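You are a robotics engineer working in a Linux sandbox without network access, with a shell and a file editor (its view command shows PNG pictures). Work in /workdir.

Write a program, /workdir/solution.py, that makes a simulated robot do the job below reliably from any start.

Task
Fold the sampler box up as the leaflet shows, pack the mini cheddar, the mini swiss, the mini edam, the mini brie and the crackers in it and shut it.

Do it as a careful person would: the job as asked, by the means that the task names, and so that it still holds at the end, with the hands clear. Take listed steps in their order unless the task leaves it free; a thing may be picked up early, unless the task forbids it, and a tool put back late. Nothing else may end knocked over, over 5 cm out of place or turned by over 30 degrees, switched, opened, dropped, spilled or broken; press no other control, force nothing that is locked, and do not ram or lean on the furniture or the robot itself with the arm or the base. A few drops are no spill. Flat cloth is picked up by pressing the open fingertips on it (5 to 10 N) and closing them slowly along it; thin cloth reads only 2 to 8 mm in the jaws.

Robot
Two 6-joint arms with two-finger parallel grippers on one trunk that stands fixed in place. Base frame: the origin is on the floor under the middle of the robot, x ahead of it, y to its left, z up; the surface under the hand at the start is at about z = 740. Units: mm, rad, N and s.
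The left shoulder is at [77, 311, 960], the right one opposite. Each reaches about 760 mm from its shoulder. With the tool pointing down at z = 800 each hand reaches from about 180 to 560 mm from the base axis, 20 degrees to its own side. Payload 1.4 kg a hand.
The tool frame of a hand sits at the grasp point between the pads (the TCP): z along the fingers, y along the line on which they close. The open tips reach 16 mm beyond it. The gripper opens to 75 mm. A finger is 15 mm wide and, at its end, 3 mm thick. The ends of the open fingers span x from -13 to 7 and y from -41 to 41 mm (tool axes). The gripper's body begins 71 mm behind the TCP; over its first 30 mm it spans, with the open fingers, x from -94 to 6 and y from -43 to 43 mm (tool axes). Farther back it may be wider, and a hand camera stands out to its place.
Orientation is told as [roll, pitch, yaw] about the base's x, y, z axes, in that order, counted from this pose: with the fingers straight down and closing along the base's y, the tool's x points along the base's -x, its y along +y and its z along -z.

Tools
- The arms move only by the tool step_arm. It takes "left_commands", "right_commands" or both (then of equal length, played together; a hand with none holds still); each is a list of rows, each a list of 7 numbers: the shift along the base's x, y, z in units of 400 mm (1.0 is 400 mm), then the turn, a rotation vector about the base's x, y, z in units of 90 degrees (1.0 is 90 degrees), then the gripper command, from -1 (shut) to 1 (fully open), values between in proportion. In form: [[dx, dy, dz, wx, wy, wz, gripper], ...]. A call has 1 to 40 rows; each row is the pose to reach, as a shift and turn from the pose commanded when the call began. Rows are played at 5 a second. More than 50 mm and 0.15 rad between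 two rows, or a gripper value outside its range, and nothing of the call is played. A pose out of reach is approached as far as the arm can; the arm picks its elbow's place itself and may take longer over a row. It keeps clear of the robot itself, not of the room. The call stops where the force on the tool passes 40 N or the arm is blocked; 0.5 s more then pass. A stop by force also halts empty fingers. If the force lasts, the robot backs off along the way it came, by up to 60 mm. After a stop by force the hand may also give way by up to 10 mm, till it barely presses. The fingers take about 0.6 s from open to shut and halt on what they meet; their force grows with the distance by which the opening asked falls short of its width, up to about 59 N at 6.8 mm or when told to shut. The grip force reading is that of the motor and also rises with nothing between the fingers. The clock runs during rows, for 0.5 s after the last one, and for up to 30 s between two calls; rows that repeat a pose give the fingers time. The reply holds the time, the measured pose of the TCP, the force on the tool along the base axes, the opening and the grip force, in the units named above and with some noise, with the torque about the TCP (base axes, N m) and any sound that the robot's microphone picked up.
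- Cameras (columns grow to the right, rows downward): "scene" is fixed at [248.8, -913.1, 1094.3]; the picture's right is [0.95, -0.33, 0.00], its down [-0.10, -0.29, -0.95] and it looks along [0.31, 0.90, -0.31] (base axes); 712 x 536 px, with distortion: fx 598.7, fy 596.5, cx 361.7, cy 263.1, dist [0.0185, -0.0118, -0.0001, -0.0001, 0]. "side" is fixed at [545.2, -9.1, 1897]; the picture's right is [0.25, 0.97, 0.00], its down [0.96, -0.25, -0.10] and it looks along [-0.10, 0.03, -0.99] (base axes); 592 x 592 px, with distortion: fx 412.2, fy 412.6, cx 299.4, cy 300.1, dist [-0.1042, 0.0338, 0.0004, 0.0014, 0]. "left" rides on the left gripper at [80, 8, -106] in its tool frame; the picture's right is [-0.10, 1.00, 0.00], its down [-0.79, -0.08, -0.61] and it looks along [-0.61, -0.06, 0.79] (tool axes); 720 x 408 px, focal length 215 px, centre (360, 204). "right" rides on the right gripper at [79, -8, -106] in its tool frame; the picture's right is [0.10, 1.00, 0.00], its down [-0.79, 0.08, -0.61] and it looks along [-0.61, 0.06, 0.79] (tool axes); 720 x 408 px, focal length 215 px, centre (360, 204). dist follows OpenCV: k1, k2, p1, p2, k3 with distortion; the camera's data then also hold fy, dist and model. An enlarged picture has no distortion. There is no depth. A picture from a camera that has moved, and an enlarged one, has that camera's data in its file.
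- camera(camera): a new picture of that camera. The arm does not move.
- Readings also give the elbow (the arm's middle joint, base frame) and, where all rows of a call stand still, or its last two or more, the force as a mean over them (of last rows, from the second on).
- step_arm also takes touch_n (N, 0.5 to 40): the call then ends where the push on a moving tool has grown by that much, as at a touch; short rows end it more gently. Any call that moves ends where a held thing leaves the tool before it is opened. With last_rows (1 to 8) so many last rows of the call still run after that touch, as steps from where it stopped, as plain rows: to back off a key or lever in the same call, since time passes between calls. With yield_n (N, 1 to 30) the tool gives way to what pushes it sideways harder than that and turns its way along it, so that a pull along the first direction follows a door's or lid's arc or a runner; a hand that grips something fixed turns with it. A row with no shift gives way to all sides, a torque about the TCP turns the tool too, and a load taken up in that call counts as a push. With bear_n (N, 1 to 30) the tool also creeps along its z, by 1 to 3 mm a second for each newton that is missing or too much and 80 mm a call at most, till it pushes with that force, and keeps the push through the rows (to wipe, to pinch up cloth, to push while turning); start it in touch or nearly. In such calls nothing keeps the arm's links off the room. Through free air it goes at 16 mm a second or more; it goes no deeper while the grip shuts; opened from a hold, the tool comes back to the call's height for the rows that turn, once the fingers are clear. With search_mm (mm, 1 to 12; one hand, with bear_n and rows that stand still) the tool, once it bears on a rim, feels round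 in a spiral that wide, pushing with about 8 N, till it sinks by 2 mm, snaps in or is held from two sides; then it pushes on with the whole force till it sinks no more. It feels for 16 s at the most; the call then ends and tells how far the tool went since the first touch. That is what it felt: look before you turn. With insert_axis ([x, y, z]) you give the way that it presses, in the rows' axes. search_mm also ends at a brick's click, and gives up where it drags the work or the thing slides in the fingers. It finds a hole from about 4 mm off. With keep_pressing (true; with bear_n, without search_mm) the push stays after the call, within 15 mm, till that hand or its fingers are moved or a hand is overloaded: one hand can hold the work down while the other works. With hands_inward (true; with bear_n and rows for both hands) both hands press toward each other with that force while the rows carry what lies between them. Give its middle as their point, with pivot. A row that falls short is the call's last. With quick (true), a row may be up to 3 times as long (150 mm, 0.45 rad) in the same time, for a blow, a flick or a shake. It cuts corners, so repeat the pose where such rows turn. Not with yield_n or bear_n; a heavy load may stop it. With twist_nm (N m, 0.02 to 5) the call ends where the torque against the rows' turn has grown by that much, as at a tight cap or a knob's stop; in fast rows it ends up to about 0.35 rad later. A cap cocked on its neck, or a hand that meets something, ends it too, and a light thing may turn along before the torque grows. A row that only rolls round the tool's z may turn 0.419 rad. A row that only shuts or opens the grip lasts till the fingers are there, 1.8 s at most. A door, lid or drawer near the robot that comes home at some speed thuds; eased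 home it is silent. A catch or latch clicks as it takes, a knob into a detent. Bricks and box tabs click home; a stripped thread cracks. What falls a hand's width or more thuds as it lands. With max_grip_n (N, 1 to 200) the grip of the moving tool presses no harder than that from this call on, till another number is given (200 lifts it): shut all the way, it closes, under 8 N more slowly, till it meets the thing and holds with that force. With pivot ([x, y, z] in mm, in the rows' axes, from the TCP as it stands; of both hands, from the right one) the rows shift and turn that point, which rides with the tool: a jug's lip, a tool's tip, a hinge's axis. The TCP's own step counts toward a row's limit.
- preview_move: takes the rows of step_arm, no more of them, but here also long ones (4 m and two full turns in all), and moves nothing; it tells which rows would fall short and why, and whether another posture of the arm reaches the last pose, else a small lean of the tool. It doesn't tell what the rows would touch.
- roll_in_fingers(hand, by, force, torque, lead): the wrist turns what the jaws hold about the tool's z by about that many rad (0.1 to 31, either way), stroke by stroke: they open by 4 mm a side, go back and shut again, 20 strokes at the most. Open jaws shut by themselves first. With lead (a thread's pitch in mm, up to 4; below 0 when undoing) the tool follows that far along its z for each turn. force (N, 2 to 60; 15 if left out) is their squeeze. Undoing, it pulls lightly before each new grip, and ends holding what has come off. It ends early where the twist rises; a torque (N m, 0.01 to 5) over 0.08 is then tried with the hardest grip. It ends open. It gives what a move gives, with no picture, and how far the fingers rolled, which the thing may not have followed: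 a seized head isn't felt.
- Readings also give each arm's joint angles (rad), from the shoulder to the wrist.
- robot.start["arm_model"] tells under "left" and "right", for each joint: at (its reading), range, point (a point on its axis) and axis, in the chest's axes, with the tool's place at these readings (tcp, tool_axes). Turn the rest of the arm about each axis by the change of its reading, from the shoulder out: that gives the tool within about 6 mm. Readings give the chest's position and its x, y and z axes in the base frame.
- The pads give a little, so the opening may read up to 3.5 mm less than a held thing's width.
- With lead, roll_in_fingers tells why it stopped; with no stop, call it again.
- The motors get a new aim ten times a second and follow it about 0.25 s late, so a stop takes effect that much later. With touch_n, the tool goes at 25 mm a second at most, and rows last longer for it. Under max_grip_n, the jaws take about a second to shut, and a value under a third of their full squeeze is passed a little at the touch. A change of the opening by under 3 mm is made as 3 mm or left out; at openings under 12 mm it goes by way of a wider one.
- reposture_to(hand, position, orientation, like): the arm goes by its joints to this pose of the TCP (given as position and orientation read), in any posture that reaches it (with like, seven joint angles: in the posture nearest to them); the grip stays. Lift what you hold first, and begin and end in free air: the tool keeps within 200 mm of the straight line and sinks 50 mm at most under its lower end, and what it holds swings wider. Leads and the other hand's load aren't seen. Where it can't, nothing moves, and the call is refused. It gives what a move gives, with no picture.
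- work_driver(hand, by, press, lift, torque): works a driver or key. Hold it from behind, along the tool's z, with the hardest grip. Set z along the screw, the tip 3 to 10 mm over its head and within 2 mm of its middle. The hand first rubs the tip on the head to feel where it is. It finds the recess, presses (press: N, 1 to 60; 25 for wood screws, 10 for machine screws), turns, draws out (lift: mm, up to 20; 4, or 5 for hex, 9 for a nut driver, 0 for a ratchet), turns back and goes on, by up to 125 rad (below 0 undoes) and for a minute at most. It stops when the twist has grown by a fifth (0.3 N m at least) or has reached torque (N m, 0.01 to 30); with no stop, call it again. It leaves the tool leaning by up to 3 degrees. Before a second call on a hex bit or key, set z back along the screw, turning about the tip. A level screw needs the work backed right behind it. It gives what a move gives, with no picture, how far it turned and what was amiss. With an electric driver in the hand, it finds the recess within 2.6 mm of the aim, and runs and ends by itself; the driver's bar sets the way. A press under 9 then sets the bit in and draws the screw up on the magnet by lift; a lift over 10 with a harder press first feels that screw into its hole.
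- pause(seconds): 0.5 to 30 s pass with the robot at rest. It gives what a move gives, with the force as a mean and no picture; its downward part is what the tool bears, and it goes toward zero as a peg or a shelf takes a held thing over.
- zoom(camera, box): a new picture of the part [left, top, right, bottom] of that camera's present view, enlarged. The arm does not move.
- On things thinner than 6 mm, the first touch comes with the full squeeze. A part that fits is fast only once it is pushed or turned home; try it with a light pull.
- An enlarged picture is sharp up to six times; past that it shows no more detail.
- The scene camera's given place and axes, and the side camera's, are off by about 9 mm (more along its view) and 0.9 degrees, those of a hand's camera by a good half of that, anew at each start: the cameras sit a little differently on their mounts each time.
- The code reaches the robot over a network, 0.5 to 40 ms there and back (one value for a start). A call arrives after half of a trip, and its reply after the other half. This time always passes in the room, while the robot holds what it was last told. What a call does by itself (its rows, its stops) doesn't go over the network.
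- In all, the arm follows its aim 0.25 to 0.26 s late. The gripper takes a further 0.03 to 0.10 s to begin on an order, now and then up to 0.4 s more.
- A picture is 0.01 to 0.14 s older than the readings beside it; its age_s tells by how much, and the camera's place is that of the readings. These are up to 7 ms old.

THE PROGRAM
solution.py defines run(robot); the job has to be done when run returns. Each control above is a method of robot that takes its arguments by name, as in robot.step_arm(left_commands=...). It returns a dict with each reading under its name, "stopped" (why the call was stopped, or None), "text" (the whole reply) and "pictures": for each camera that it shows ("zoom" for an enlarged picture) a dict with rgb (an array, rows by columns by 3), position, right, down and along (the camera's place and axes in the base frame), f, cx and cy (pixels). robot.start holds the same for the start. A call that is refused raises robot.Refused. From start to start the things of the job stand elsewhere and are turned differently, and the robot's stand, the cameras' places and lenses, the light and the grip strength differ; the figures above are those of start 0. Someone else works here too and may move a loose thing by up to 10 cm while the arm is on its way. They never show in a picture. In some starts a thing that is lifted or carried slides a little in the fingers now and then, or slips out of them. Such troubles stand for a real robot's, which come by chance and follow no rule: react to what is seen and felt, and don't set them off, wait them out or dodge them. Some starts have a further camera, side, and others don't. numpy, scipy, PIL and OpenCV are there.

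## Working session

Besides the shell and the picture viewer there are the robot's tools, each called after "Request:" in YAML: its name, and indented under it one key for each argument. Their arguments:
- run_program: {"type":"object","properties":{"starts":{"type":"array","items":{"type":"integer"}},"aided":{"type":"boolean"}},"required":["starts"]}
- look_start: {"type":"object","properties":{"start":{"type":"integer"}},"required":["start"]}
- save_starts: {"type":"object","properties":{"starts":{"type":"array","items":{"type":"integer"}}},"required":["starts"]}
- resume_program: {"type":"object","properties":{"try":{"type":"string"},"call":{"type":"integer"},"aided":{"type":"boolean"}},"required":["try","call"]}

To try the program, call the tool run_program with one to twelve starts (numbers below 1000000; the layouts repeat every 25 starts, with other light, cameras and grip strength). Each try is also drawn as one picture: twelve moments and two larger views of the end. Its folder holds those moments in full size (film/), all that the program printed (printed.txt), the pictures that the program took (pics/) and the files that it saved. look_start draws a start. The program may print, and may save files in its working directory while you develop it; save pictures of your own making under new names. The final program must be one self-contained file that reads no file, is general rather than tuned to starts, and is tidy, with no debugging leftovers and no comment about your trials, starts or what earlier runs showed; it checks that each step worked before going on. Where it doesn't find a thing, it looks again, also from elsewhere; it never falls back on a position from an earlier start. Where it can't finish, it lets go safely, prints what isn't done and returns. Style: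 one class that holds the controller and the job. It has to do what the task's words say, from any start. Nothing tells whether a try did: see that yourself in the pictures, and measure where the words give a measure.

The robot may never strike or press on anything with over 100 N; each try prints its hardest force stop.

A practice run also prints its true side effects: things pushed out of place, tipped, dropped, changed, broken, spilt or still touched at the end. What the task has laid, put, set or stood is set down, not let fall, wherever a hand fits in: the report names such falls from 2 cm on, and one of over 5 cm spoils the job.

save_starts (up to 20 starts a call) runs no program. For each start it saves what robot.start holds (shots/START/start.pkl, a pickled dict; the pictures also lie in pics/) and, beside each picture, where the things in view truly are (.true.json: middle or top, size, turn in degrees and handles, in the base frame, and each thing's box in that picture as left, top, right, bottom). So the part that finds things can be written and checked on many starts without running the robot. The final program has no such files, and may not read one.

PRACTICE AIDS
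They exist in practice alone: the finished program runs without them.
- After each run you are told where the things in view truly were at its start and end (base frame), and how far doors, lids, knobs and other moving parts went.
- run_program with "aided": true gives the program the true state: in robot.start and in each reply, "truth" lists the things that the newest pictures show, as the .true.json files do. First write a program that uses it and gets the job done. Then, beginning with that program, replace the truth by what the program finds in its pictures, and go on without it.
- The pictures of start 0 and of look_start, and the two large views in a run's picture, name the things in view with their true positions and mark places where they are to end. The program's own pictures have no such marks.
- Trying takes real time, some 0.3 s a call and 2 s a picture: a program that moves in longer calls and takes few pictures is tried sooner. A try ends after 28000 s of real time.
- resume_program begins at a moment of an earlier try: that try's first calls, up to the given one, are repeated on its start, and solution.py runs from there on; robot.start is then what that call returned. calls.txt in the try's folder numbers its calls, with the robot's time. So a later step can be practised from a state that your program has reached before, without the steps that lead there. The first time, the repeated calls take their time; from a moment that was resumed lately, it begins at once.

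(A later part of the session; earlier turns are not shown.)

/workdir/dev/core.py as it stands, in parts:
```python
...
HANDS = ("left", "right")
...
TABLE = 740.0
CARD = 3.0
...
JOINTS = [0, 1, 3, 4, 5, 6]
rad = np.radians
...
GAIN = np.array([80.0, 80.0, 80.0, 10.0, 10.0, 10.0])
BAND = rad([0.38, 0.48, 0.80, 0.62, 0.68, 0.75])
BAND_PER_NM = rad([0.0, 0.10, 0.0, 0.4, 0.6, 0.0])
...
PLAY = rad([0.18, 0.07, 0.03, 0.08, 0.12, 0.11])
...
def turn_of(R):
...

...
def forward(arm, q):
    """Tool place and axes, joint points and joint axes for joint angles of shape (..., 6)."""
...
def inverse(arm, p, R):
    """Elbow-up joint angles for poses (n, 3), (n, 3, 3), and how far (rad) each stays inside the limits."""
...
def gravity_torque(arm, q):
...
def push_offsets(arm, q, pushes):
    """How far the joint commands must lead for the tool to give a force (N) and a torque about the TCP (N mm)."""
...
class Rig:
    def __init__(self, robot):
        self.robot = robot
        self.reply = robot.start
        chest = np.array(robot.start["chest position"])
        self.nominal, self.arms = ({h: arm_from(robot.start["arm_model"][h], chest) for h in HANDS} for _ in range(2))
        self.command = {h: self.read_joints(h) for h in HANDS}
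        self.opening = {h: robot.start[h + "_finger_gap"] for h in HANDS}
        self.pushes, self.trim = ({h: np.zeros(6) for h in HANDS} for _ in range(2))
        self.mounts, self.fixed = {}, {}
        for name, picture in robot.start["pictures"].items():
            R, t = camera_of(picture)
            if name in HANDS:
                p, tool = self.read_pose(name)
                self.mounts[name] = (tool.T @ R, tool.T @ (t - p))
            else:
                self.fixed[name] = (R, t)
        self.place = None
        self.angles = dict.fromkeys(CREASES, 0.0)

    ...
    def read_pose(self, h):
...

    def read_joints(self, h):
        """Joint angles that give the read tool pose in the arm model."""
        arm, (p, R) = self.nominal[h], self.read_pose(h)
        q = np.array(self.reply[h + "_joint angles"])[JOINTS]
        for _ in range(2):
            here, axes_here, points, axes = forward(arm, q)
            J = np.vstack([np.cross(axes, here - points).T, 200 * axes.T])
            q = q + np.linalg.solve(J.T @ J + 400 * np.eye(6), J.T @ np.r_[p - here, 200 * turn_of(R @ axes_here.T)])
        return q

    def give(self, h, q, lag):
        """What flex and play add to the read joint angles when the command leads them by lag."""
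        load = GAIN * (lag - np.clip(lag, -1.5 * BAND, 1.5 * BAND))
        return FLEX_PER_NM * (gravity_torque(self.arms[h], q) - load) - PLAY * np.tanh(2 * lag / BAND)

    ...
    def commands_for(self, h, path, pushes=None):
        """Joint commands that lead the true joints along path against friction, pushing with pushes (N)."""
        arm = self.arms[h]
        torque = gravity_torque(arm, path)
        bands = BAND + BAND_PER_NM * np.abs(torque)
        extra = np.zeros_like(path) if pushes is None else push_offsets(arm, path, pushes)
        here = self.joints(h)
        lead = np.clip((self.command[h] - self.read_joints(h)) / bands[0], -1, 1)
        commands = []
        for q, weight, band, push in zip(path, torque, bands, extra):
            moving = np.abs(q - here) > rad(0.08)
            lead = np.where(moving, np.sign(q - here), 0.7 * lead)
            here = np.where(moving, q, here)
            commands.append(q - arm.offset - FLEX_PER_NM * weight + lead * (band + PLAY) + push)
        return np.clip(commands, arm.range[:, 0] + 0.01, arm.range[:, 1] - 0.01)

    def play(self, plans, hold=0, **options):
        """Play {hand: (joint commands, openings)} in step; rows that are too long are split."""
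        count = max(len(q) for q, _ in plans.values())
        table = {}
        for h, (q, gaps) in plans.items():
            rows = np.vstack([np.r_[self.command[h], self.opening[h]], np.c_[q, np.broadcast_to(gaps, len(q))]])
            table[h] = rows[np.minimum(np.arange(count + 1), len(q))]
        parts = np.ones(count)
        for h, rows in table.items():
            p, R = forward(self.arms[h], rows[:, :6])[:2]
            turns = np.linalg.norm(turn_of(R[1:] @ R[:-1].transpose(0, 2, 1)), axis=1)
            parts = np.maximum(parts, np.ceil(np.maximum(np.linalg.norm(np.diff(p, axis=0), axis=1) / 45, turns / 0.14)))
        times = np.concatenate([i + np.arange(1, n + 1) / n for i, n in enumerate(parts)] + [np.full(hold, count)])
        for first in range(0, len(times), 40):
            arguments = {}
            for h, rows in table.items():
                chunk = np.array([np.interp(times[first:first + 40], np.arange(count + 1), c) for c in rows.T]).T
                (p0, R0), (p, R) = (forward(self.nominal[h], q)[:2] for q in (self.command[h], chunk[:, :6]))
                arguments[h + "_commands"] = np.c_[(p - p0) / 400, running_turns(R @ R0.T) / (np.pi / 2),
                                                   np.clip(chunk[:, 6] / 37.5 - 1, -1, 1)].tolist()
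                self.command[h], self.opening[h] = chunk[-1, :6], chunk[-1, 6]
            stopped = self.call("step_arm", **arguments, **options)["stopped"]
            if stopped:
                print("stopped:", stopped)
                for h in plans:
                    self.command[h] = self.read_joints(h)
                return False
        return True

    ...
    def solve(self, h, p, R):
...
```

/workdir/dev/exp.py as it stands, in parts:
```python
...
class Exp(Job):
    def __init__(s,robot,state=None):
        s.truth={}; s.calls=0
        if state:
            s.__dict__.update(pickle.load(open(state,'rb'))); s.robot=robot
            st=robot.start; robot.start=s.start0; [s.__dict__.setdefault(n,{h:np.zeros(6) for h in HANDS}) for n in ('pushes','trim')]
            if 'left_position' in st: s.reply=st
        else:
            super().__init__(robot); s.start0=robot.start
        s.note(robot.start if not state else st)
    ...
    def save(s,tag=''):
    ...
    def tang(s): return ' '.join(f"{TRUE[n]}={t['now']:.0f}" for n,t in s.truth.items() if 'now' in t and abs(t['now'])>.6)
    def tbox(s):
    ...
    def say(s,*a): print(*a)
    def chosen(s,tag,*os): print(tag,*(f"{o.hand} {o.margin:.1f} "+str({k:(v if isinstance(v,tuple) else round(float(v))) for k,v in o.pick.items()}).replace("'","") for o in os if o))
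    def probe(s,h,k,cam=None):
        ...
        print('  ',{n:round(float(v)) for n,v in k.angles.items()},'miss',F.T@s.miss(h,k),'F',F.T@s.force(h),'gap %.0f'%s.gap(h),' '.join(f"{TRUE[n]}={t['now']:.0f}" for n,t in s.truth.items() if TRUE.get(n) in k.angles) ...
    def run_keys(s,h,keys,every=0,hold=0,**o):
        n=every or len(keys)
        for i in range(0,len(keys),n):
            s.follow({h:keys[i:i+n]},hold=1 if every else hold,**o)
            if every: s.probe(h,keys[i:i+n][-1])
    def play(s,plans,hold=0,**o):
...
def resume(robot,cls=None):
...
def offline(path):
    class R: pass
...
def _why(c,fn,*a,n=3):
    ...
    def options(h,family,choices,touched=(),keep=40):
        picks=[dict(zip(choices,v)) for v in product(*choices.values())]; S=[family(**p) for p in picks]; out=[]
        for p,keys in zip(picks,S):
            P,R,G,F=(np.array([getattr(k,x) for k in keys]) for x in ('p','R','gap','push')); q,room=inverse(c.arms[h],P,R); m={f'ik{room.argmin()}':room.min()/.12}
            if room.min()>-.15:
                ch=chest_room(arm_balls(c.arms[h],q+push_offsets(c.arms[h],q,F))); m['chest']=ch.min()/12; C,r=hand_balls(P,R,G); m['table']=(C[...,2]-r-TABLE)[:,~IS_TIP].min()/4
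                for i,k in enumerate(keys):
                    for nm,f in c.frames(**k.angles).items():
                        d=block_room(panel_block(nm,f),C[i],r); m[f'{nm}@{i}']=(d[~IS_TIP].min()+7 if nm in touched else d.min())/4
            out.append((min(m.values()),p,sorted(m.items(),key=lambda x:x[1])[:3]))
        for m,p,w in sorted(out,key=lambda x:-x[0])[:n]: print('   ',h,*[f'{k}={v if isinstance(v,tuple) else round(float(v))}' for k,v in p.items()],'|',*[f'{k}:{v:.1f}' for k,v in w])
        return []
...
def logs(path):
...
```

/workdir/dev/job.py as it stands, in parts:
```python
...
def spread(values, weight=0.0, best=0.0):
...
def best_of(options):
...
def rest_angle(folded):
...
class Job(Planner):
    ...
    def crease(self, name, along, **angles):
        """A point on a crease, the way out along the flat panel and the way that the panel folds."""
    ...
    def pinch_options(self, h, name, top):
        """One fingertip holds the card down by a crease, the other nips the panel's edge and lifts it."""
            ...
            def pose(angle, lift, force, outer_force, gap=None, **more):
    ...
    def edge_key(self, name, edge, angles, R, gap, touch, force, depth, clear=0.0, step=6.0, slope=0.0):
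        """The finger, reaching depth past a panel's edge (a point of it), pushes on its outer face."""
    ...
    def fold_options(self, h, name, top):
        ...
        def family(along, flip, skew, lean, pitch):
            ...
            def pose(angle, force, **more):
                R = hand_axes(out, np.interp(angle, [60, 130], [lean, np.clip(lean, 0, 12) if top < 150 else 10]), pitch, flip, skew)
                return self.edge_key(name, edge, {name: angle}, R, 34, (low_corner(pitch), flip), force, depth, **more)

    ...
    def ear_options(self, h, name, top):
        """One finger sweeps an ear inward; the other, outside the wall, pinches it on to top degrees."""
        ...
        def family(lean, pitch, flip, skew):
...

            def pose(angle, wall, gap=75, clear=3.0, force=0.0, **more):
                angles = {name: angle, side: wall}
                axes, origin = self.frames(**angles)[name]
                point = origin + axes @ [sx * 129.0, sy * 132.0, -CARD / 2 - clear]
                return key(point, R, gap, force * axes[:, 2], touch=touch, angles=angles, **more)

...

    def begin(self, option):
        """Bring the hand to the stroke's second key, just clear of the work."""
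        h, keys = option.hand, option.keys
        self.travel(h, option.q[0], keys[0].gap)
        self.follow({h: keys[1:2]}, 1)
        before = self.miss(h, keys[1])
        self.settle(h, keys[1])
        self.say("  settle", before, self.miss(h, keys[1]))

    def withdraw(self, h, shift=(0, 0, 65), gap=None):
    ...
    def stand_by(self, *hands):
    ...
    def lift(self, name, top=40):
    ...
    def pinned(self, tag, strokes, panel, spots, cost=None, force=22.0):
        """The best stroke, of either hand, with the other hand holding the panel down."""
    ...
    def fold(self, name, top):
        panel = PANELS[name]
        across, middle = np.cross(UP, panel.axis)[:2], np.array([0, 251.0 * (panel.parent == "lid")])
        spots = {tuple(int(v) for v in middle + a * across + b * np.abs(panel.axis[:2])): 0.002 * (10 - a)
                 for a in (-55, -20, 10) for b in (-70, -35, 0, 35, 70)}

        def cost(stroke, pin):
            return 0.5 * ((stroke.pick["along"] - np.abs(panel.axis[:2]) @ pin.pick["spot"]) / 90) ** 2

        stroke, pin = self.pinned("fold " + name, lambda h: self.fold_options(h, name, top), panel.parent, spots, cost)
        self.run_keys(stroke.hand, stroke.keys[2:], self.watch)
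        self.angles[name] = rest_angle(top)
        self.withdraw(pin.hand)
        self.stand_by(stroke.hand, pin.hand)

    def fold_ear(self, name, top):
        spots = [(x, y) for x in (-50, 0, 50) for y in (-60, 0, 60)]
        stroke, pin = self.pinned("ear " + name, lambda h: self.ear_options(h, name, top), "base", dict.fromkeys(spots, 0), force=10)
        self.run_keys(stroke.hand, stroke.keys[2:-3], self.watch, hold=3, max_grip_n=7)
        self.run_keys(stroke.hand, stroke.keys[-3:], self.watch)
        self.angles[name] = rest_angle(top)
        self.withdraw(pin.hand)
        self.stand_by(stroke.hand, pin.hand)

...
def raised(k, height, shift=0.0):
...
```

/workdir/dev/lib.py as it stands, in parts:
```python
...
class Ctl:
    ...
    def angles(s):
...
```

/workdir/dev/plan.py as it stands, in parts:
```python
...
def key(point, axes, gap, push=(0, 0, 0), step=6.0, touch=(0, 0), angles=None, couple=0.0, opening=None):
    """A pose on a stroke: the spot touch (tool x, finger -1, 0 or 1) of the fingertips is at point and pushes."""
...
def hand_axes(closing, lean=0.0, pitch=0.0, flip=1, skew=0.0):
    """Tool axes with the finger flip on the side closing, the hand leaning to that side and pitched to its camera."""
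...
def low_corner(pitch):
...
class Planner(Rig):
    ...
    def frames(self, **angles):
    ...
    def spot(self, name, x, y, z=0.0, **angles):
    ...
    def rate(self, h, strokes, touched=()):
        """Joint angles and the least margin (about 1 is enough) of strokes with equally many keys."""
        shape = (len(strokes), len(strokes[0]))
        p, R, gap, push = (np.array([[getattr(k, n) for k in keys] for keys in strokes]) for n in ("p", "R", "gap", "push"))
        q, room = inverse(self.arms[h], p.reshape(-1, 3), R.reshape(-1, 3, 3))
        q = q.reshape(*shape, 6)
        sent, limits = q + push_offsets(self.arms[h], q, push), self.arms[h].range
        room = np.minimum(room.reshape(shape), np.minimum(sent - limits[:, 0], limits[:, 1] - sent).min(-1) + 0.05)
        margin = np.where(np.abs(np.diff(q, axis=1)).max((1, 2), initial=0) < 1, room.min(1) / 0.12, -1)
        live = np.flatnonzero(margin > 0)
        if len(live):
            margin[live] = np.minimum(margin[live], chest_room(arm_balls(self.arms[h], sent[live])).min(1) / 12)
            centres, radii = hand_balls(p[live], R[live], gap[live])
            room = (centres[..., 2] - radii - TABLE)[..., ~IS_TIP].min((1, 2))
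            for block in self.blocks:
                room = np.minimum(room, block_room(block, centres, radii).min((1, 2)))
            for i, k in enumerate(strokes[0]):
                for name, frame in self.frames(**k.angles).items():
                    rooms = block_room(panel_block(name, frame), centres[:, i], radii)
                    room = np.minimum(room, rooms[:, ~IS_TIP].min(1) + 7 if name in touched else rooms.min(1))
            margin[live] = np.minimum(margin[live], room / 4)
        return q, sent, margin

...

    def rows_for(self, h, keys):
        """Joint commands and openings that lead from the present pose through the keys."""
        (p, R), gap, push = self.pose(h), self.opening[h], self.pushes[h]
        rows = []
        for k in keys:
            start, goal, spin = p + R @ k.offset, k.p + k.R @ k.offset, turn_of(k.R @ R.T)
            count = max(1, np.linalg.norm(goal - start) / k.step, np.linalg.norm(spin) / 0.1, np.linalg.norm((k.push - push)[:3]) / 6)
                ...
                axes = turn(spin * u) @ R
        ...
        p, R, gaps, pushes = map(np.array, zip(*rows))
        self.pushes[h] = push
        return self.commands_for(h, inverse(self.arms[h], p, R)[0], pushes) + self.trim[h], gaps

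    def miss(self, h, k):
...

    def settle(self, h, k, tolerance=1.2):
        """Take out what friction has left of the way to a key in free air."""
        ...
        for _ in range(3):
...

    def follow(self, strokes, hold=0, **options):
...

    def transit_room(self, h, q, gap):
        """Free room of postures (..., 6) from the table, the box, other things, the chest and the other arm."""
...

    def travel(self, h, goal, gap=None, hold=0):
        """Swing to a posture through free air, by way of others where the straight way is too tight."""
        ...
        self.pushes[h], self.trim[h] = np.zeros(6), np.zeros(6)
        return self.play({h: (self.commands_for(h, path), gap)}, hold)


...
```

```bash
cd /workdir; cat > dev/t2.py <<'E'
from exp import *
np.set_printoptions(precision=2)
L=logs('/workdir/runs/038_start22/log.pkl'); c=offline('/workdir/runs/038_start22/state270.pkl')
for h in HANDS:
    M=[l for l in L if l['rows'][h]==1]; q0=M[0][h]['q']; print(h,np.degrees(q0),'band',np.degrees(BAND+BAND_PER_NM*abs(gravity_torque(c.arms[h],q0))),gravity_torque(c.arms[h],q0))
    sg=np.array([1,-1,1,-1,1,1]); prev=q0
    for l in M:
        print('%5.1f'%np.degrees(l[h]['cmd']-M[0][h]['cmd']+rad(.5))[0],'lag',np.degrees(l[h]['cmd']-l[h]['q'])*sg,'dq',np.degrees(l[h]['q']-prev)*sg,l[h]['F']); prev=l[h]['q']
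E
cd dev; python3 t2.py
```

```text
left [ 14.46  60.89  47.59  73.23  74.2  107.69] band [0.38 1.74 0.8  0.65 0.82 0.75] [ 0.03 12.56  5.16  0.08  0.24  0.01]
  0.5 lag [ 0.45 -1.14 -1.31  0.23 -0.52  0.97] dq [ 0. -0.  0. -0.  0.  0.] [-2.9  1.1  0.5]
  1.0 lag [ 0.41 -0.8  -1.06 -0.3  -0.05  0.94] dq [0.54 0.17 0.25 1.03 0.02 0.53] [ 2.1 -0.1  0.3]
  1.5 lag [ 0.28 -0.02  0.    0.56  0.43  0.85] dq [ 0.63 -0.28 -0.56 -0.36  0.03  0.59] [-3.4  1.1 -0.7]
  2.0 lag [0.53 0.24 0.07 0.5  0.97 0.9 ] dq [ 0.26  0.24  0.43  0.56 -0.04  0.44] [ 2.  -0.6  0.8]
  2.5 lag [0.45 0.85 0.82 1.06 0.82 0.87] dq [ 0.58 -0.11 -0.25 -0.06  0.64  0.53] [ 2.5 -1.4 -0.1]
  3.0 lag [0.47 1.21 0.82 0.9  0.96 0.8 ] dq [0.48 0.14 0.5  0.66 0.36 0.57] [ 3.7 -0.4 -0.2]
  3.5 lag [0.33 1.71 1.31 0.98 0.59 0.97] dq [ 0.63 -0.    0.01  0.42  0.86  0.33] [ 4.2 -1.   0.6]
  3.5 lag [0.32 1.71 1.03 0.76 0.63 0.81] dq [ 0.01 -0.    0.28  0.21 -0.04  0.16] [ 4.51 -0.89  0.08]
  3.0 lag [-0.06  1.27  0.63  0.32  0.08  0.31] dq [-0.12 -0.07 -0.1  -0.05  0.05 -0.01] [ 3.8 -1.7 -0.4]
  2.5 lag [-0.34  0.74  0.02 -0.21 -0.35 -0.13] dq [-0.22  0.03  0.11  0.03 -0.07 -0.06] [ 1.9 -1.1  0.1]
  2.0 lag [-0.53  0.1  -0.8  -0.89 -0.85 -0.65] dq [-0.31  0.14  0.32  0.18  0.    0.03] [-0.3 -0.2 -0.7]
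  1.5 lag [-0.47 -0.34 -1.19 -1.31 -1.04 -1.03] dq [-0.56 -0.06 -0.11 -0.08 -0.31 -0.13] [0.8 0.2 0.5]
  1.0 lag [-0.64 -0.7  -1.46 -1.47 -1.35 -1.14] dq [-0.33 -0.15 -0.23 -0.35 -0.19 -0.39] [-0.3 -0.7  0.7]
  0.5 lag [-0.45 -1.09 -1.44 -0.9  -1.19 -0.86] dq [-0.69 -0.11 -0.52 -1.07 -0.66 -0.77] [-4.7  1.4  0. ]
 -0.0 lag [-0.51 -1.57 -1.09 -0.76 -1.27 -0.88] dq [-0.44 -0.02 -0.86 -0.63 -0.42 -0.48] [-4.9  1.2  0.3]
 -0.5 lag [-0.44 -1.97 -1.58 -1.19 -1.01 -1.05] dq [-0.56 -0.1  -0.   -0.08 -0.76 -0.33] [-3.6  0.   0. ]
 -1.0 lag [-0.47 -1.78 -1.76 -1.24 -1.18 -0.96] dq [-0.47 -0.68 -0.33 -0.45 -0.34 -0.59] [-4.6  0.8 -0.1]
 -1.5 lag [-0.46 -1.6  -1.39 -1.   -1.14 -0.87] dq [-0.51 -0.69 -0.86 -0.73 -0.54 -0.59] [-5.8  0.7 -0.6]
 -2.0 lag [-0.41 -1.75 -1.79 -1.16 -1.06 -1.06] dq [-0.54 -0.35 -0.1  -0.34 -0.58 -0.31] [-4.1  0.5  0.1]
 -2.0 lag [-0.41 -1.71 -1.71 -1.06 -0.96 -1.15] dq [-0.   -0.04 -0.08 -0.09 -0.09  0.08] [-5.33  0.53 -0.31]
 -1.0 lag [ 0.26 -0.65 -0.29  0.14  0.04 -0.12] dq [ 0.32 -0.06 -0.42 -0.2   0.   -0.03] [-2.5  0.5  1. ]
 -0.0 lag [0.37 0.18 0.4  0.78 0.86 0.72] dq [0.89 0.17 0.31 0.36 0.17 0.16] [0.8 0.2 0.8]
  1.0 lag [0.35 1.06 0.01 0.46 1.   0.88] dq [1.02 0.12 1.38 1.32 0.87 0.84] [ 4.  -1.1 -0.7]
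  2.0 lag [0.35 2.06 0.75 0.66 1.03 0.77] dq [1.   0.   0.26 0.79 0.96 1.11] [ 5.2 -0.6 -0.1]
  3.0 lag [0.23 2.21 0.81 0.79 0.88 0.7 ] dq [1.12 0.85 0.95 0.88 1.15 1.06] [ 4.3 -1.5 -1.4]
  1.0 lag [-0.39  0.19 -1.26 -1.07 -1.08 -0.96] dq [-1.39  0.02  0.06 -0.14 -0.03 -0.34] [-1.6  0.9 -0.3]
 -1.0 lag [-0.28 -1.75 -1.25 -1.28 -1.5  -1.34] dq [-2.1  -0.06 -2.   -1.79 -1.58 -1.62] [-4.2  0.8 -0.3]
 -3.0 lag [-0.31 -1.69 -1.73 -1.43 -1.5  -1.33] dq [-1.97 -2.06 -1.52 -1.86 -2.   -2.01] [-5.9  1.2 -0.4]
 -0.0 lag [0.4  1.33 1.52 1.53 1.16 1.38] dq [ 2.29 -0.03 -0.25  0.04  0.34  0.29] [ 1.  -0.3 -0.6]
 -0.0 lag [0.11 1.24 0.72 0.6  0.81 0.77] dq [0.29 0.1  0.8  0.94 0.35 0.61] [ 2.51 -0.66  0.24]
right [ 50.2   26.8  101.72  49.84  87.57 -40.2 ] band [0.38 1.33 0.8  0.66 0.69 0.75] [ 0.11  8.52  4.75  0.1  -0.02  0.  ]
  0.5 lag [ 0.34 -0.83  0.85  0.74  0.15 -0.31] dq [ 0. -0.  0. -0.  0.  0.] [ 0.3 -0.4  1. ]
  1.0 lag [ 0.52 -0.34  1.02  0.91  0.65  0.16] dq [0.32 0.01 0.34 0.33 0.   0.03] [ 0.6 -0.1  1.4]
  1.5 lag [0.25 0.09 0.51 0.63 0.71 0.57] dq [0.78 0.08 1.01 0.78 0.44 0.09] [1.1 1.3 0.4]
  2.0 lag [0.28 0.54 0.45 0.58 0.63 0.6 ] dq [0.47 0.05 0.56 0.55 0.58 0.47] [1.2 0.7 0. ]
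  2.5 lag [0.48 0.96 0.16 0.48 0.72 0.63] dq [0.3  0.08 0.79 0.6  0.41 0.47] [ 1.2  2.2 -0.5]
  3.0 lag [0.35 1.47 0.67 0.61 0.77 0.9 ] dq [ 0.63 -0.01 -0.01  0.36  0.45  0.23] [ 1.2  1.8 -0.9]
  3.5 lag [0.63 1.9  0.81 0.84 1.1  0.95] dq [0.22 0.07 0.36 0.28 0.18 0.45] [ 2.3  2.6 -0.9]
  3.5 lag [0.56 1.79 0.68 0.66 1.07 0.88] dq [0.07 0.11 0.12 0.18 0.02 0.07] [ 1.95  2.11 -0.62]
  3.0 lag [0.09 1.29 0.19 0.16 0.57 0.29] dq [-0.03 -0.01 -0.01 -0.    0.    0.08] [1.4 1.9 0.1]
  2.5 lag [-0.21  0.72 -0.48 -0.43  0.08 -0.06] dq [-0.21  0.08  0.17  0.09 -0.01 -0.15] [-0.3 -0.3  0.2]
  2.0 lag [-0.5   0.26 -0.98 -0.91 -0.33 -0.47] dq [-0.2  -0.04  0.01 -0.02 -0.09 -0.09] [-0.2  0.3 -0.9]
  1.5 lag [-0.52 -0.17 -1.37 -1.2  -0.81 -0.89] dq [-0.48 -0.07 -0.11 -0.2  -0.02 -0.08] [-1.3 -0.4  0.4]
  1.0 lag [-0.47 -0.59 -1.39 -1.15 -0.66 -0.66] dq [-0.55 -0.08 -0.48 -0.55 -0.65 -0.73] [-0.8 -0.8 -0.1]
  0.5 lag [-0.49 -1.14 -1.31 -1.05 -0.84 -0.97] dq [-0.48  0.05 -0.58 -0.6  -0.33 -0.19] [-2.3 -1.8  0.3]
 -0.0 lag [-0.22 -1.44 -1.36 -1.15 -0.54 -0.86] dq [-0.77 -0.2  -0.45 -0.4  -0.8  -0.61] [-2.2 -1.9 -0.1]
 -0.5 lag [-0.35 -1.65 -1.55 -1.24 -0.59 -0.86] dq [-0.37 -0.29 -0.31 -0.41 -0.45 -0.5 ] [-2.7 -2.1 -0.1]
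 -1.0 lag [-0.37 -1.5  -1.44 -1.08 -0.67 -0.68] dq [-0.48 -0.65 -0.62 -0.66 -0.42 -0.68] [-1.2 -2.3  0.6]
 -1.5 lag [-0.54 -1.46 -1.37 -1.08 -0.82 -1.  ] dq [-0.33 -0.53 -0.56 -0.5  -0.35 -0.18] [-2.2 -2.1  0.5]
 -2.0 lag [-0.3  -1.46 -1.35 -1.05 -0.81 -0.79] dq [-0.74 -0.5  -0.52 -0.53 -0.51 -0.71] [-2.4 -1.9  0.6]
 -2.0 lag [-0.27 -1.42 -1.26 -0.93 -0.72 -0.76] dq [-0.03 -0.04 -0.09 -0.12 -0.08 -0.03] [-2.07 -1.78 -0.15]
 -1.0 lag [ 0.41 -0.43 -0.23 -0.09  0.23  0.14] dq [ 0.32  0.01 -0.03  0.16  0.05  0.1 ] [ 0.1  0.3 -1.3]
 -0.0 lag [0.24 0.51 0.65 0.72 0.78 0.58] dq [1.17 0.06 0.12 0.19 0.45 0.56] [2.3 1.3 0.3]
  1.0 lag [0.18 1.47 0.55 0.85 0.75 0.9 ] dq [1.05 0.04 1.11 0.87 1.03 0.68] [1.8 2.7 0.1]
  2.0 lag [0.49 1.52 0.45 0.64 0.89 1.06] dq [0.69 0.95 1.1  1.21 0.85 0.84] [ 2.3  1.2 -0.3]
  3.0 lag [0.3  1.67 0.67 0.84 0.94 0.85] dq [1.19 0.84 0.78 0.8  0.96 1.21] [ 1.9  2.3 -0.5]
  1.0 lag [-0.31 -0.24 -1.35 -1.11 -0.67 -0.84] dq [-1.39 -0.09  0.02 -0.06 -0.39 -0.3 ] [-1.4 -1.6 -0.3]
 -1.0 lag [-0.15 -1.53 -1.15 -1.32 -0.87 -0.89] dq [-2.16 -0.71 -2.21 -1.78 -1.8  -1.96] [-2.2 -1.  -0.1]
 -3.0 lag [-0.13 -1.18 -1.04 -1.13 -0.94 -0.84] dq [-2.02 -2.35 -2.11 -2.19 -1.93 -2.04] [-1.5 -1.7 -0.7]
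 -0.0 lag [0.42 1.69 0.71 1.16 1.17 1.27] dq [2.45 0.13 1.25 0.7  0.89 0.88] [1.8 1.6 0. ]
 -0.0 lag [0.35 1.57 0.59 0.62 0.79 0.89] dq [0.07 0.11 0.12 0.54 0.38 0.38] [ 1.89  1.99 -0.58]
```

```bash
cd /workdir; cat > dev/t2.py <<'E'
from exp import *
import glob
np.set_printoptions(precision=3)
for f in ['/workdir/runs/038_start22/state270.pkl','/workdir/runs/037_start22/state202.pkl','/workdir/runs/037_start22/state243.pkl','/workdir/runs/036_start22/state172.pkl']:
    c=offline(f)
    for h in HANDS:
        raw=np.array(c.reply[h+'_joint angles'])[JOINTS]; p,R=forward(c.nominal[h],raw)[:2]; pr,Rr=c.read_pose(h)
        print(h,c.reply[h+'_joint angles'],c.reply[h+'_position'],c.reply[h+'_orientation'],'dq',np.degrees(c.read_joints(h)-raw),'dp',pr-p,'dR',turn_of(Rr@R.T))
print(c.reply['text'][:1500])
E
cd dev; python3 t2.py
```

```text
left [-0.686, 0.161, 0.0, 1.618, 1.382, 1.58, 0.047] [265.9, 467.8, 989.4] [0.01, 0.019, 0.735] dq [ 0.02  -0.04   0.018  0.032 -0.006  0.13 ] dp [-0.042 -0.303  0.132] dR [-0.     0.     0.002]
right [-0.682, 0.162, 0.0, 1.613, 1.339, 1.56, -0.002] [276.1, -473.5, 988.5] [0.011, -0.028, -0.681] dq [-0.046 -0.022 -0.038  0.033 -0.015  0.007] dp [-0.106 -0.14   0.267] dR [-0.    -0.001 -0.001]
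left [-0.688, 0.168, 0.0, 1.592, 1.384, 1.581, 0.044] [270.0, 472.3, 992.9] [0.01, 0.002, 0.733] dq [ 0.015  0.03  -0.02  -0.001 -0.014  0.069] dp [ 0.184 -0.062 -0.062] dR [-0.    -0.     0.001]
right [-0.688, 0.166, 0.0, 1.613, 1.342, 1.557, -0.003] [275.3, -473.8, 987.4] [0.014, -0.021, -0.684] dq [ 0.053  0.016 -0.039 -0.003 -0.016 -0.008] dp [0.323 0.114 0.075] dR [-0.    -0.001  0.001]
left [-0.681, 0.154, 0.0, 1.62, 1.377, 1.58, 0.049] [267.4, 467.0, 990.3] [0.009, 0.009, 0.729] dq [ 0.056 -0.013  0.027 -0.005 -0.035 -0.005] dp [ 0.152 -0.337 -0.043] dR [-0.001 -0.    -0.001]
right [-0.689, 0.169, 0.0, 1.602, 1.346, 1.553, -0.012] [276.5, -475.7, 989.2] [0.018, -0.026, -0.679] dq [-0.102  0.072 -0.128 -0.018 -0.03   0.009] dp [ 0.233 -0.713  0.141] dR [-0.    -0.001 -0.002]
left [-0.686, 0.171, 0.0, 1.599, 1.382, 1.581, 0.045] [269.5, 471.2, 990.7] [0.011, 0.011, 0.731] dq [ 0.031  0.073 -0.079  0.075  0.019  0.027] dp [ 0.103 -0.061  0.027] dR [-0.     0.001 -0.   ]
right [-0.684, 0.164, 0.0, 1.613, 1.337, 1.555, -0.01] [276.5, -474.0, 987.3] [0.016, -0.026, -0.674] dq [-0.056  0.105 -0.03   0.021 -0.028 -0.06 ] dp [-0.081 -0.237 -0.348] dR [0.001 0.001 0.   ]
time_s: 158.9
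left_position: [269.5, 471.2, 990.7]
left_orientation: [0.011, 0.011, 0.731]
left_contact_force: [1.0, -1.5, -1.3]
left_torque: [0.02, -0.03, 0.01]
left_finger_gap: 39.0
left_finger_force: 0.0
left_joint angles: [-0.686, 0.171, 0.0, 1.599, 1.382, 1.581, 0.045]
left_elbow: [110.0, 341.1, 1220.0]
right_position: [276.5, -474.0, 987.3]
right_orientation: [0.016, -0.026, -0.674]
right_contact_force: [-0.4, 0.6, -1.0]
right_torque: [0.03, -0.04, 0.0]
right_finger_gap: 41.6
right_finger_force: 0.0
right_joint angles: [-0.684, 0.164, 0.0, 1.613, 1.337, 1.555, -0.01]
right_elbow: [109.0, -340.0, 1219.9]
right joints allow a turn about the tool's z of: [2.094, -2.094]
chest position: [-0.1, 0.1, 960.0]
chest axes: [[1.0, 0.0, 0.0], [0.0, 1.0, 0.0], [0.0, 0.0, 1.0]]
```

```bash
cd /workdir; python3 - <<'E'
s=open('dev/core.py').read()
a=s.index('    def read_joints(self, h):'); b=s.index('    def give(self')
s=s[:a]+'''    def read_joints(self, h):
        """The read joint angles, refined by the read tool pose."""
        (p, R), q = self.read_pose(h), np.array(self.reply[h + "_joint angles"])[JOINTS]
        here, axes_here, points, axes = forward(self.nominal[h], q)
        J = np.vstack([np.cross(axes, here - points).T, 130 * axes.T])
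        return q + np.linalg.solve(J.T @ J + 150 ** 2 * np.eye(6), J.T @ np.r_[p - here, 130 * turn_of(R @ axes_here.T)])

'''+s[b:]
s=s.replace('''        bands = BAND + BAND_PER_NM * np.abs(torque)
        extra''','''        bands = self.bands[h] + BAND_PER_NM * np.abs(torque)
        extra''')
s=s.replace('''lead = np.clip((self.command[h] - self.read_joints(h)) / bands[0], -1, 1)
        commands = []''','''lead, commands = self.leads[h], []''')
s=s.replace('''lead * (band + PLAY) + push)
''','''lead * (band + PLAY) + push + self.trim[h])
        self.leads[h] = lead
''')
s=s.replace('''        self.pushes, self.trim = ({h: np.zeros(6) for h in HANDS} for _ in range(2))
''','''        self.pushes, self.trim, self.leads = ({h: np.zeros(6) for h in HANDS} for _ in range(3))
        self.bands = dict.fromkeys(HANDS, BAND)
''')
s=s.replace('''    def play(self, plans''','''    def learn(self, h, before, most=7.0, unloaded=False):
        """Take from the last move what the joints need beyond their friction, up to a force of most (N)."""
        arm, q = self.arms[h], self.read_joints(h)
        band = self.bands[h] + BAND_PER_NM * np.abs(gravity_torque(arm, q))
        drive = self.command[h] - q - push_offsets(arm, q, self.pushes[h]) - self.trim[h]
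        way = np.sign(self.leads[h]) * ((q - before) * self.leads[h] > rad(0.15))
        surplus = np.where(way != 0, drive - way * band, drive - np.clip(drive, -band, band))
        if unloaded:
            self.bands[h] = np.clip(self.bands[h] + 0.15 * way * surplus, 0.5 * BAND, 2 * BAND)
        p, _, points, axes = forward(arm, q)
        limit = most * np.linalg.norm(np.cross(axes, p - points), axis=1) / 1000 / GAIN + rad(0.5)
        self.trim[h] = np.clip(self.trim[h] + 0.75 * surplus, -limit, limit)

    def play(self, plans''')
s=s.replace("BAND = rad([0.38, 0.48, 0.80, 0.62, 0.68, 0.75])","BAND = rad([0.38, 0.52, 0.95, 0.78, 0.72, 0.80])")
open('dev/core.py','w').write(s)
s=open('dev/plan.py').read()
s=s.replace('''    def rows_for(self, h, keys):
        """Joint commands and openings that''','''    def path_for(self, h, keys):
        """Joint angles, pushes and openings that''')
s=s.replace('''        self.pushes[h] = push
        return self.commands_for(h, inverse(self.arms[h], p, R)[0], pushes) + self.trim[h], gaps
''','''        return inverse(self.arms[h], p, R)[0], pushes, gaps
''')
a=s.index('    def settle('); b=s.index('    def transit_room')
s=s[:a]+'''    def follow(self, strokes, hold=0, every=0, unloaded=False, **options):
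        """Lead hands through their keys; with every, correct the lead after each so many rows."""
        paths = {h: self.path_for(h, keys) for h, keys in strokes.items()}
        count = max(len(path[0]) for path in paths.values())
        for rows in np.array_split(np.arange(count), -(-count // every) if every else 1):
            plans, before = {}, {h: self.read_joints(h) for h in paths}
            for h, path in paths.items():
                q, pushes, gaps = (part[np.minimum(rows, len(part) - 1)] for part in path)
                plans[h], self.pushes[h] = (self.commands_for(h, q, pushes), gaps), pushes[-1]
            if not self.play(plans, hold * (rows[-1] == count - 1), **options):
                return False
            for h in paths if every else ():
                self.learn(h, before[h], unloaded=unloaded)
        return True

    def settle(self, h, k, tolerance=1.0, tries=4, unloaded=True):
        """Take out what friction has left of the way to a key."""
        for _ in range(tries):
            if np.linalg.norm(self.miss(h, k)) < tolerance:
                break
            self.follow({h: [k]}, 1, 8, unloaded)
            self.say("     settle", self.miss(h, k))

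'''+s[b:]
s=s.replace('''        return self.play({h: (self.commands_for(h, path), gap)}, hold)''','''        arrived = self.play({h: (self.commands_for(h, path), gap)}, hold)
        if hold:
            self.learn(h, self.read_joints(h) - (goal - best[1]), unloaded=True)
        return arrived''')
open('dev/plan.py','w').write(s)
s=open('dev/job.py').read()
s=s.replace('''        self.travel(h, option.q[0], keys[0].gap)
        self.follow({h: keys[1:2]}, 1)
        before = self.miss(h, keys[1])
        self.settle(h, keys[1])
        self.say("  settle", before, self.miss(h, keys[1]))
''','''        self.travel(h, option.q[0], keys[0].gap, 2)
        self.say("     travel", self.miss(h, keys[0]))
        self.follow({h: keys[1:2]}, 1, 2)
        self.say("     down  ", self.miss(h, keys[1]))
        self.settle(h, keys[1])
''')
s=s.replace('''R, 34, (low_corner(pitch), flip), force''','''R, np.interp(angle, [45, 90], [75, 30]), (low_corner(pitch), flip), force''')
s=s.replace('''        self.run_keys(stroke.hand, stroke.keys[2:], self.watch)
        self.angles[name] = rest_angle(top)
        self.withdraw(pin.hand)
        self.stand_by(stroke.hand, pin.hand)

    def fold_ear''','''        self.run_keys(stroke.hand, stroke.keys[2:7], self.watch)
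        self.run_keys(stroke.hand, stroke.keys[7:-3], self.watch, every=2)
        self.settle(stroke.hand, stroke.keys[-4], 2.5, 2, False)
        self.run_keys(stroke.hand, stroke.keys[-3:], 0, every=3)
        self.angles[name] = rest_angle(top)
        self.withdraw(pin.hand)
        self.stand_by(stroke.hand, pin.hand)

    def fold_ear''')
s=s.replace("self.run_keys(stroke.hand, stroke.keys[2:-3], self.watch, hold=3, max_grip_n=7)","self.run_keys(stroke.hand, stroke.keys[2:-4], self.watch, every=2)\n        self.run_keys(stroke.hand, stroke.keys[-4:-3], self.watch, hold=3, max_grip_n=7)")
open('dev/job.py','w').write(s)
s=open('dev/exp.py').read()
s=s.replace("for n in ('pushes','trim')]","for n in ('pushes','trim','leads')]; s.__dict__.setdefault('bands',dict.fromkeys(HANDS,BAND))")
s=s.replace('''    def run_keys(s,h,keys,every=0,hold=0,**o):
        n=every or len(keys)
        for i in range(0,len(keys),n):
            s.follow({h:keys[i:i+n]},hold=1 if every else hold,**o)
            if every: s.probe(h,keys[i:i+n][-1])''','''    def run_keys(s,h,keys,watch=0,hold=0,**o):
        n=watch or len(keys)
        for i in range(0,len(keys),n):
            s.follow({h:keys[i:i+n]},hold=hold,**o)
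            if watch: s.probe(h,keys[i:i+n][-1])''')
open('dev/exp.py','w').write(s)
E
cat > solution.py <<'E'
import sys
sys.path.insert(0,'/workdir/dev')
from exp import *
def run(robot):
    c=resume(robot); c.sync()
    def done(): c.sync(); print(c.tang(),c.tbox()); c.save()
    c.watch=3; c.fold('side-',130); done()
    c.fold('side+',130); done()
    c.fold_ear('fear+',135); done()
    c.fold_ear('bear+',175); done()
    print(np.degrees(list(c.bands.values())))
E
```

```text
(no output)
```

Request:
resume_program:
  try: "037_start22"
  call: 202
  aided: true

```text
start 22: the program ran to its end; ended at 336 s after 171 calls; force stops 0; side effects: sampler is still touched; picture: runs/039_start22/film.png
truly, at the start (base frame, mm): sampler box middle [417.0, -21.0, 741.0], turned 174.0 degrees; mini cheddar middle [511.0, 260.0, 751.0], turned 85.0 degrees; sampler box inside top [417.0, -23.0, 743.0], turned 174.0 degrees; mini swiss middle [404.0, -555.0, 751.0], turned -16.0 degrees; mini edam middle [383.0, 271.0, 751.0], turned -17.0 degrees; mini brie middle [673.0, 206.0, 751.0], turned -32.0 degrees; crackers middle [508.0, -542.0, 751.0], turned 56.0 degrees; sampler box right front ear middle [307.0, 118.0, 741.0], turned to -0.0 degrees (shut 90.0, open 0.0); sampler box right side middle [294.0, -9.0, 741.0], turned to 0.0 degrees (shut 90.0, open 0.0); sampler box front wall middle [430.0, 107.0, 741.0], turned to -0.0 degrees (shut 90.0, open 0.0); sampler box wall top middle [432.0, 136.0, 741.0], turned to -0.0 degrees (shut 90.0, open 0.0); sampler box inner wall middle [435.0, 166.0, 741.0], turned to 0.0 degrees (shut 90.0, open 0.0); sampler box lid flap middle [380.0, -389.0, 741.0], turned to 0.0 degrees (shut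 90.0, open 0.0); sampler box right back ear middle [282.0, -136.0, 741.0], turned to 0.0 degrees (shut 90.0, open 0.0); sampler box left front ear middle [552.0, 94.0, 741.0], turned to -0.0 degrees (shut 90.0, open 0.0); sampler box left side middle [539.0, -33.0, 741.0], turned to 0.0 degrees (shut 90.0, open 0.0)
truly, at the end (base frame, mm): sampler box middle [407.0, 19.0, 741.0], turned 177.0 degrees; mini cheddar middle [511.0, 260.0, 751.0], turned 85.0 degrees; sampler box inside top [407.0, 17.0, 743.0], turned 177.0 degrees; mini swiss middle [404.0, -555.0, 751.0], turned -16.0 degrees; mini edam middle [383.0, 271.0, 751.0], turned -17.0 degrees; mini brie middle [673.0, 206.0, 751.0], turned -32.0 degrees; crackers middle [508.0, -542.0, 751.0], turned 56.0 degrees; sampler box front wall middle [413.0, 147.0, 742.0], turned to 0.0 degrees (shut 90.0, open 0.0); sampler box left front ear middle [517.0, 142.0, 767.0], turned to -0.1 degrees (shut 90.0, open 0.0); sampler box left side middle [511.0, 14.0, 767.0], turned to 73.0 degrees (shut 90.0, open 0.0); sampler box right back ear middle [295.0, -104.0, 766.0], turned to 0.0 degrees (shut 90.0, open 0.0); sampler box wall top middle [414.0, 177.0, 742.0], turned to 1.0 degrees (shut 90.0, open 0.0); sampler box inner wall middle [415.0, 206.0, 744.0], turned to 4.0 degrees (shut 90.0, open 0.0); sampler box right front ear middle [331.0, 129.0, 776.0], turned to 72.1 degrees (shut 90.0, open 0.0); sampler box right lid wing middle [283.0, -231.0, 742.0], turned to 0.1 degrees (shut 90.0, open 0.0); sampler box right side middle [301.0, 23.0, 766.0], turned to 68.3 degrees (shut 90.0, open 0.0)
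truly, parts that move: sampler box right front ear turns from 90 (shut) to 0 (open) degrees: -0 at the start, -0 to 128.7 on the way, 72.1 at the end; sampler box right side turns from 90 (shut) to 0 (open) degrees: 0 at the start, 0 to 128.6 on the way, 68.3 at the end; sampler box front wall turns from 90 (shut) to 0 (open) degrees: -0 at the start, -0 to -0 on the way, 0 at the end; sampler box wall top turns from 90 (shut) to 0 (open) degrees: -0 at the start, -0 to 1 on the way, 1 at the end; sampler box inner wall turns from 90 (shut) to 0 (open) degrees: 0 at the start, 0 to 4 on the way, 4 at the end; sampler box lid flap turns from 90 (shut) to 0 (open) degrees: 0 at the start, 0 to 14.2 on the way, 14.2 at the end; sampler box right back ear turns from 90 (shut) to 0 (open) degrees: 0 at the start, 0 to 0 on the way, 0 at the end; sampler box left front ear turns from 90 (shut) to 0 (open) degrees: -0 at the start, -0.1 to -0 on the way, -0.1 at the end
15}
     travel [-4.1 -4.4 -5.9]
     down   [ 2.5 -1.1  2.2]
     settle [-0.  -0.1  1.7]
     settle [ 0.5 -0.4  2.2]
     settle [-0.8 -0.8  0.3]
     settle [ 0.8 -0.6  0.4]
   {'side-': 24} miss [-0.3 -2.   0.8] F [-7.8  0.2 -1.8] gap 75 side-=28 
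   {'side-': 55} miss [-1.4 -1.9 -2. ] F [-8.6  1.  -2.3] gap 66 side-=54 
   {'side-': 100} miss [ 2.9 -2.3 -2.1] F [-8.  -0.5  2.6] gap 32 side-=104 
   {'side-': 130} miss [ 0.7 -2.5 -3.1] F [-5.4 -0.7  1.5] gap 29 side-=134 
     settle [ 0.4  2.2 -2.7]
     settle [ 0.4  2.1 -2.5]
side+=12 top=1 inner=4 flap=14 side-=73 box [401.0, 17.0, 742.0] 178.0 tilt 0
SAVED  260 t 232.5
fold side+ 2.7 left 2.2 {along: -80, flip: -1, skew: 0, lean: 15, pitch: 30} right 4.2 {spot: (-55, 0), heading: 192, pitch: 30}
     travel [ 1.   1.3 -0.2]
     down   [ 1.5 -2.   1. ]
     settle [ 0.8 -0.4  0.4]
   {'side+': 26} miss [-3.1  1.7  1.4] F [ 5.1  0.1 -4.3] gap 75 side+=26 
   {'side+': 56} miss [-2.3  1.5 -0.5] F [ 3.5  1.5 -5.8] gap 66 side+=53 
   {'side+': 100} miss [-4.8  1.8  3.4] F [6.3 0.2 0.3] gap 44 side+=93 
   {'side+': 130} miss [-4.9  2.8  2.9] F [3.5 0.1 3.9] gap 31 side+=128 
     settle [ 5.2 -2.9  2.6]
     settle [-1.1  0.5  0.2]
side+=68 top=1 inner=4 flap=14 side-=73 box [405.0, 19.0, 742.0] 178.0 tilt 0
SAVED  309 t 282.1
ear fear+ 2.9 left 0.9 {lean: 0, pitch: 0, flip: -1, skew: 0} right 4.9 {spot: (-50, 60), heading: 192, pitch: 30}
     travel [-1.9  0.4 -0.6]
     down   [ 2.2 -2.8  0.2]
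     settle [ 2.  -0.9 -0.2]
     settle [-0.3  1.5 -0.4]
     settle [ 0.1 -0.  -0.3]
   {'fear+': 40, 'side+': 73} miss [ 2.2 -1.2 -1.3] F [ 2.5 -1.5  0.6] gap 75 fear+=18 side+=88 
   {'fear+': 100, 'side+': 73} miss [-1.5 -0.7  2.3] F [ 2.1 -2.8  0.9] gap 75 fear+=90 side+=85 
   {'fear+': 125, 'side+': 90} miss [ 5.1 -2.2  4.5] F [ 3.8 -0.9  5.7] gap 39 fear+=127 side+=92 
   {'fear+': 135, 'side+': 90} miss [-1.7 -6.   3.7] F [ 3.4 -3.2  9.2] gap 29 fear+=129 side+=92 
   {'fear+': 120, 'side+': 90} miss [-4.5  2.  -9.3] F [-0.3 -0.3 -0.6] gap 74 fear+=72 side+=68 
fear+=72 side+=68 top=1 inner=4 flap=14 side-=73 box [407.0, 19.0, 741.0] 177.0 tilt 0
SAVED  366 t 323.2
ear bear+ 2.1 right 0.8 {lean: 0, pitch: 0, flip: 1, skew: -15} left 4.9 {spot: (-50, -60), heading: 0, pitch: 30}
     travel [-5.   0.4 -3.1]
PREVIEW right hand would fall short: row 1, 2 (row 1: the arm would meet the robot's body; short by 6.0 mm and 0.0 rad; another posture of the arm reaches the last pose)
SAVED short 373 t 336.1
```

```bash
cd /workdir
python3 - <<'E'
s=open('dev/job.py').read()
s=s.replace('''            def pose(angle, wall, gap=75, clear=3.0, force=0.0, **more):
                angles = {name: angle, side: wall}
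''','''            def pose(angle, wall, clear=3.0, force=0.0, **more):
                angles, gap = {name: angle, side: wall}, np.interp(angle, [0, 80], [14, 66])
''')
s=s.replace('''    def begin(self, option):''','''    def roll_options(self, h):
        """One pad raises the front wall and tips the inner wall over; the other takes it on down and pinches it home."""
        out = self.crease("front", 0)[1]
        start = {name: self.angles[name] for name in ("front", "top", "inner")}

        def family(along, flip, lean, pitch):
            corner = low_corner(pitch)

            def chain(front, over):
                return {"front": front, "top": start["top"] + over / 2, "inner": start["inner"] + over / 2}

            def raising(front, over, force, gap=75, **more):
                R = hand_axes(out, np.interp(front, [45, 90], [lean, 15]), pitch, flip)
                return self.edge_key("inner", (along, -212.6), chain(front, over), R, gap, (corner, flip), force, depth, **more)

            def tipping(over, gap, finger, lean=0.0, force=6.0, reach=42.0, **more):
                angles = {"front": 90, "top": over / 2, "inner": over / 2}
                axes, origin = self.frames(**angles)["inner"]
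                point = origin + axes @ [along, -161.3 - reach, -CARD / 2 - 1]
                return key(point, hand_axes(out, lean, pitch, flip), gap, force * axes[:, 2], touch=(corner, finger * flip),
                           angles=angles, **more)

            def astride(gap, height=13.0, **more):
                return key(self.spot("base", along, -98.3, height), hand_axes(out, 0, pitch, flip), gap, touch=(corner, 0),
                           angles={"front": 90, "top": 90, "inner": 90}, **more)

            edge = self.spot("inner", along, -212.6, -CARD / 2)
            depth = np.clip((edge[2] - TABLE - 2) / np.cos(rad(lean)), 4, 10)
            near = raising(start["front"], 0, 0, clear=9, step=18)
            return ([raised(near, 65), near, raising(start["front"], 0, 0, step=4)]
                    + [raising(front, min(front, 10), min(front / 10, 1) * 3, step=8) for front in (5, 12, 25, 40)]
                    + [raising(front, 12, 3, gap, step=10) for front, gap in ((55, 70), (72, 60), (90, 50))]
                    + [tipping(over, 45, 1, 15) for over in (30, 50, 70, 85)]
                    + [tipping(85, 2, 1), tipping(85, 2, -1), tipping(85, 72, -1)]
                    + [tipping(over, gap, -1) for over, gap in ((105, 72), (125, 62), (145, 48))]
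                    + [astride(30), astride(9, opening=0), astride(40), astride(40, 90, step=15)])

        return self.options(h, family, {"along": spread((0,)), "flip": spread((1, -1)), "lean": spread((15, 25, 35), 0.03, 35),
                                        "pitch": spread((-15, 0, 15, 30), 0.03)}, ("front", "top", "inner"))

    def roll(self):
        spots = {(x, y): 0.004 * y + 0.008 * abs(x) for x in (-30, 0, 30) for y in (20, 40, 60)}
        stroke, pin = self.pinned("roll", self.roll_options, "base", spots)
        h, keys = stroke.hand, stroke.keys
        self.run_keys(h, keys[2:7], self.watch)
        self.run_keys(h, keys[7:-3], self.watch, every=2)
        self.run_keys(h, keys[-3:-2], self.watch, hold=5, max_grip_n=35)
        self.run_keys(h, keys[-2:], self.watch)
        self.withdraw(pin.hand)
        self.stand_by(h, pin.hand)

    def begin(self, option):''')
open('dev/job.py','w').write(s)
s=open('dev/plan.py').read()
s=s.replace("sent[live])).min(1) / 12)","sent[live])).min(1) / 22)")
open('dev/plan.py','w').write(s)
s=open('dev/exp.py').read()
s=s.replace("m['chest']=ch.min()/12","m['chest']=ch.min()/22")
open('dev/exp.py','w').write(s)
E
cat > dev/t2.py <<'E'
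from exp import *
c=offline('/workdir/runs/039_start22/state366.pkl')
for n,t in (('bear+',175),('bear-',175),('fear-',135)):
    for h in HANDS:
        o=best_of(c.ear_options(h,n,t)); c.chosen(n,o)
c.angles.update({'fear-':72,'bear+':90,'bear-':90,'inner':12,'top':4})
for h in HANDS:
    o=best_of(c.roll_options(h)); c.chosen('roll',o); c.why(c.roll_options,h,n=2)
    c.chosen('lift',best_of(c.pinch_options(h,'inner',55)))
E
cd dev; time python3 t2.py
```

```text
bear+ left 0.9 {lean: 0, pitch: 0, flip: -1, skew: 0}
bear+ right 1.0 {lean: 10, pitch: 0, flip: 1, skew: 0}
bear-
bear- right 1.0 {lean: 0, pitch: 0, flip: -1, skew: 0}
fear- left 1.0 {lean: 0, pitch: 0, flip: -1, skew: 0}
fear-
roll left 1.7 {along: 0, flip: 1, lean: 35, pitch: 15}
    left along=0 flip=1 lean=15 pitch=30 | inner@21:1.7 front@21:1.7 top@21:2.1
    left along=0 flip=1 lean=25 pitch=30 | inner@21:1.7 front@21:1.7 top@21:2.1
lift left 2.1 {along: 22, flip: 1, pitch: 15}
roll
    right along=0 flip=-1 lean=15 pitch=-15 | ik0:-7.8
    right along=0 flip=1 lean=15 pitch=30 | ik0:-8.6
lift
real	0m3.016s
user	0m3.034s
sys	0m0.075s
```

```bash
cd /workdir; sed -i 's/^            self.say("     settle", self.miss(h, k))$//' dev/plan.py; sed -i '/self.say("     travel"/d; /self.say("     down/d' dev/job.py; python3 - <<'E'
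s=open('/workdir/dev/job.py').read()
s=s.replace('''        self.settle(h, keys[1])
''','''        self.settle(h, keys[1])
        self.say("  settled", self.miss(h, keys[1]))
''')
open('/workdir/dev/job.py','w').write(s)
E
cat > solution.py <<'E'
import sys
sys.path.insert(0,'/workdir/dev')
from exp import *
def run(robot):
    c=resume(robot); c.sync()
    def done(): c.sync(); print(c.tang(),c.tbox()); c.save()
    c.watch=11
    c.fold_ear('bear+',175); done()
    c.fold_ear('bear-',175); done()
    c.fold_ear('fear-',135); done()
    c.watch=4
    c.lift('inner',55); done()
    c.watch=2
    c.roll(); done()
    print(np.degrees(list(c.bands.values())))
E
```

```text
(no output)
```

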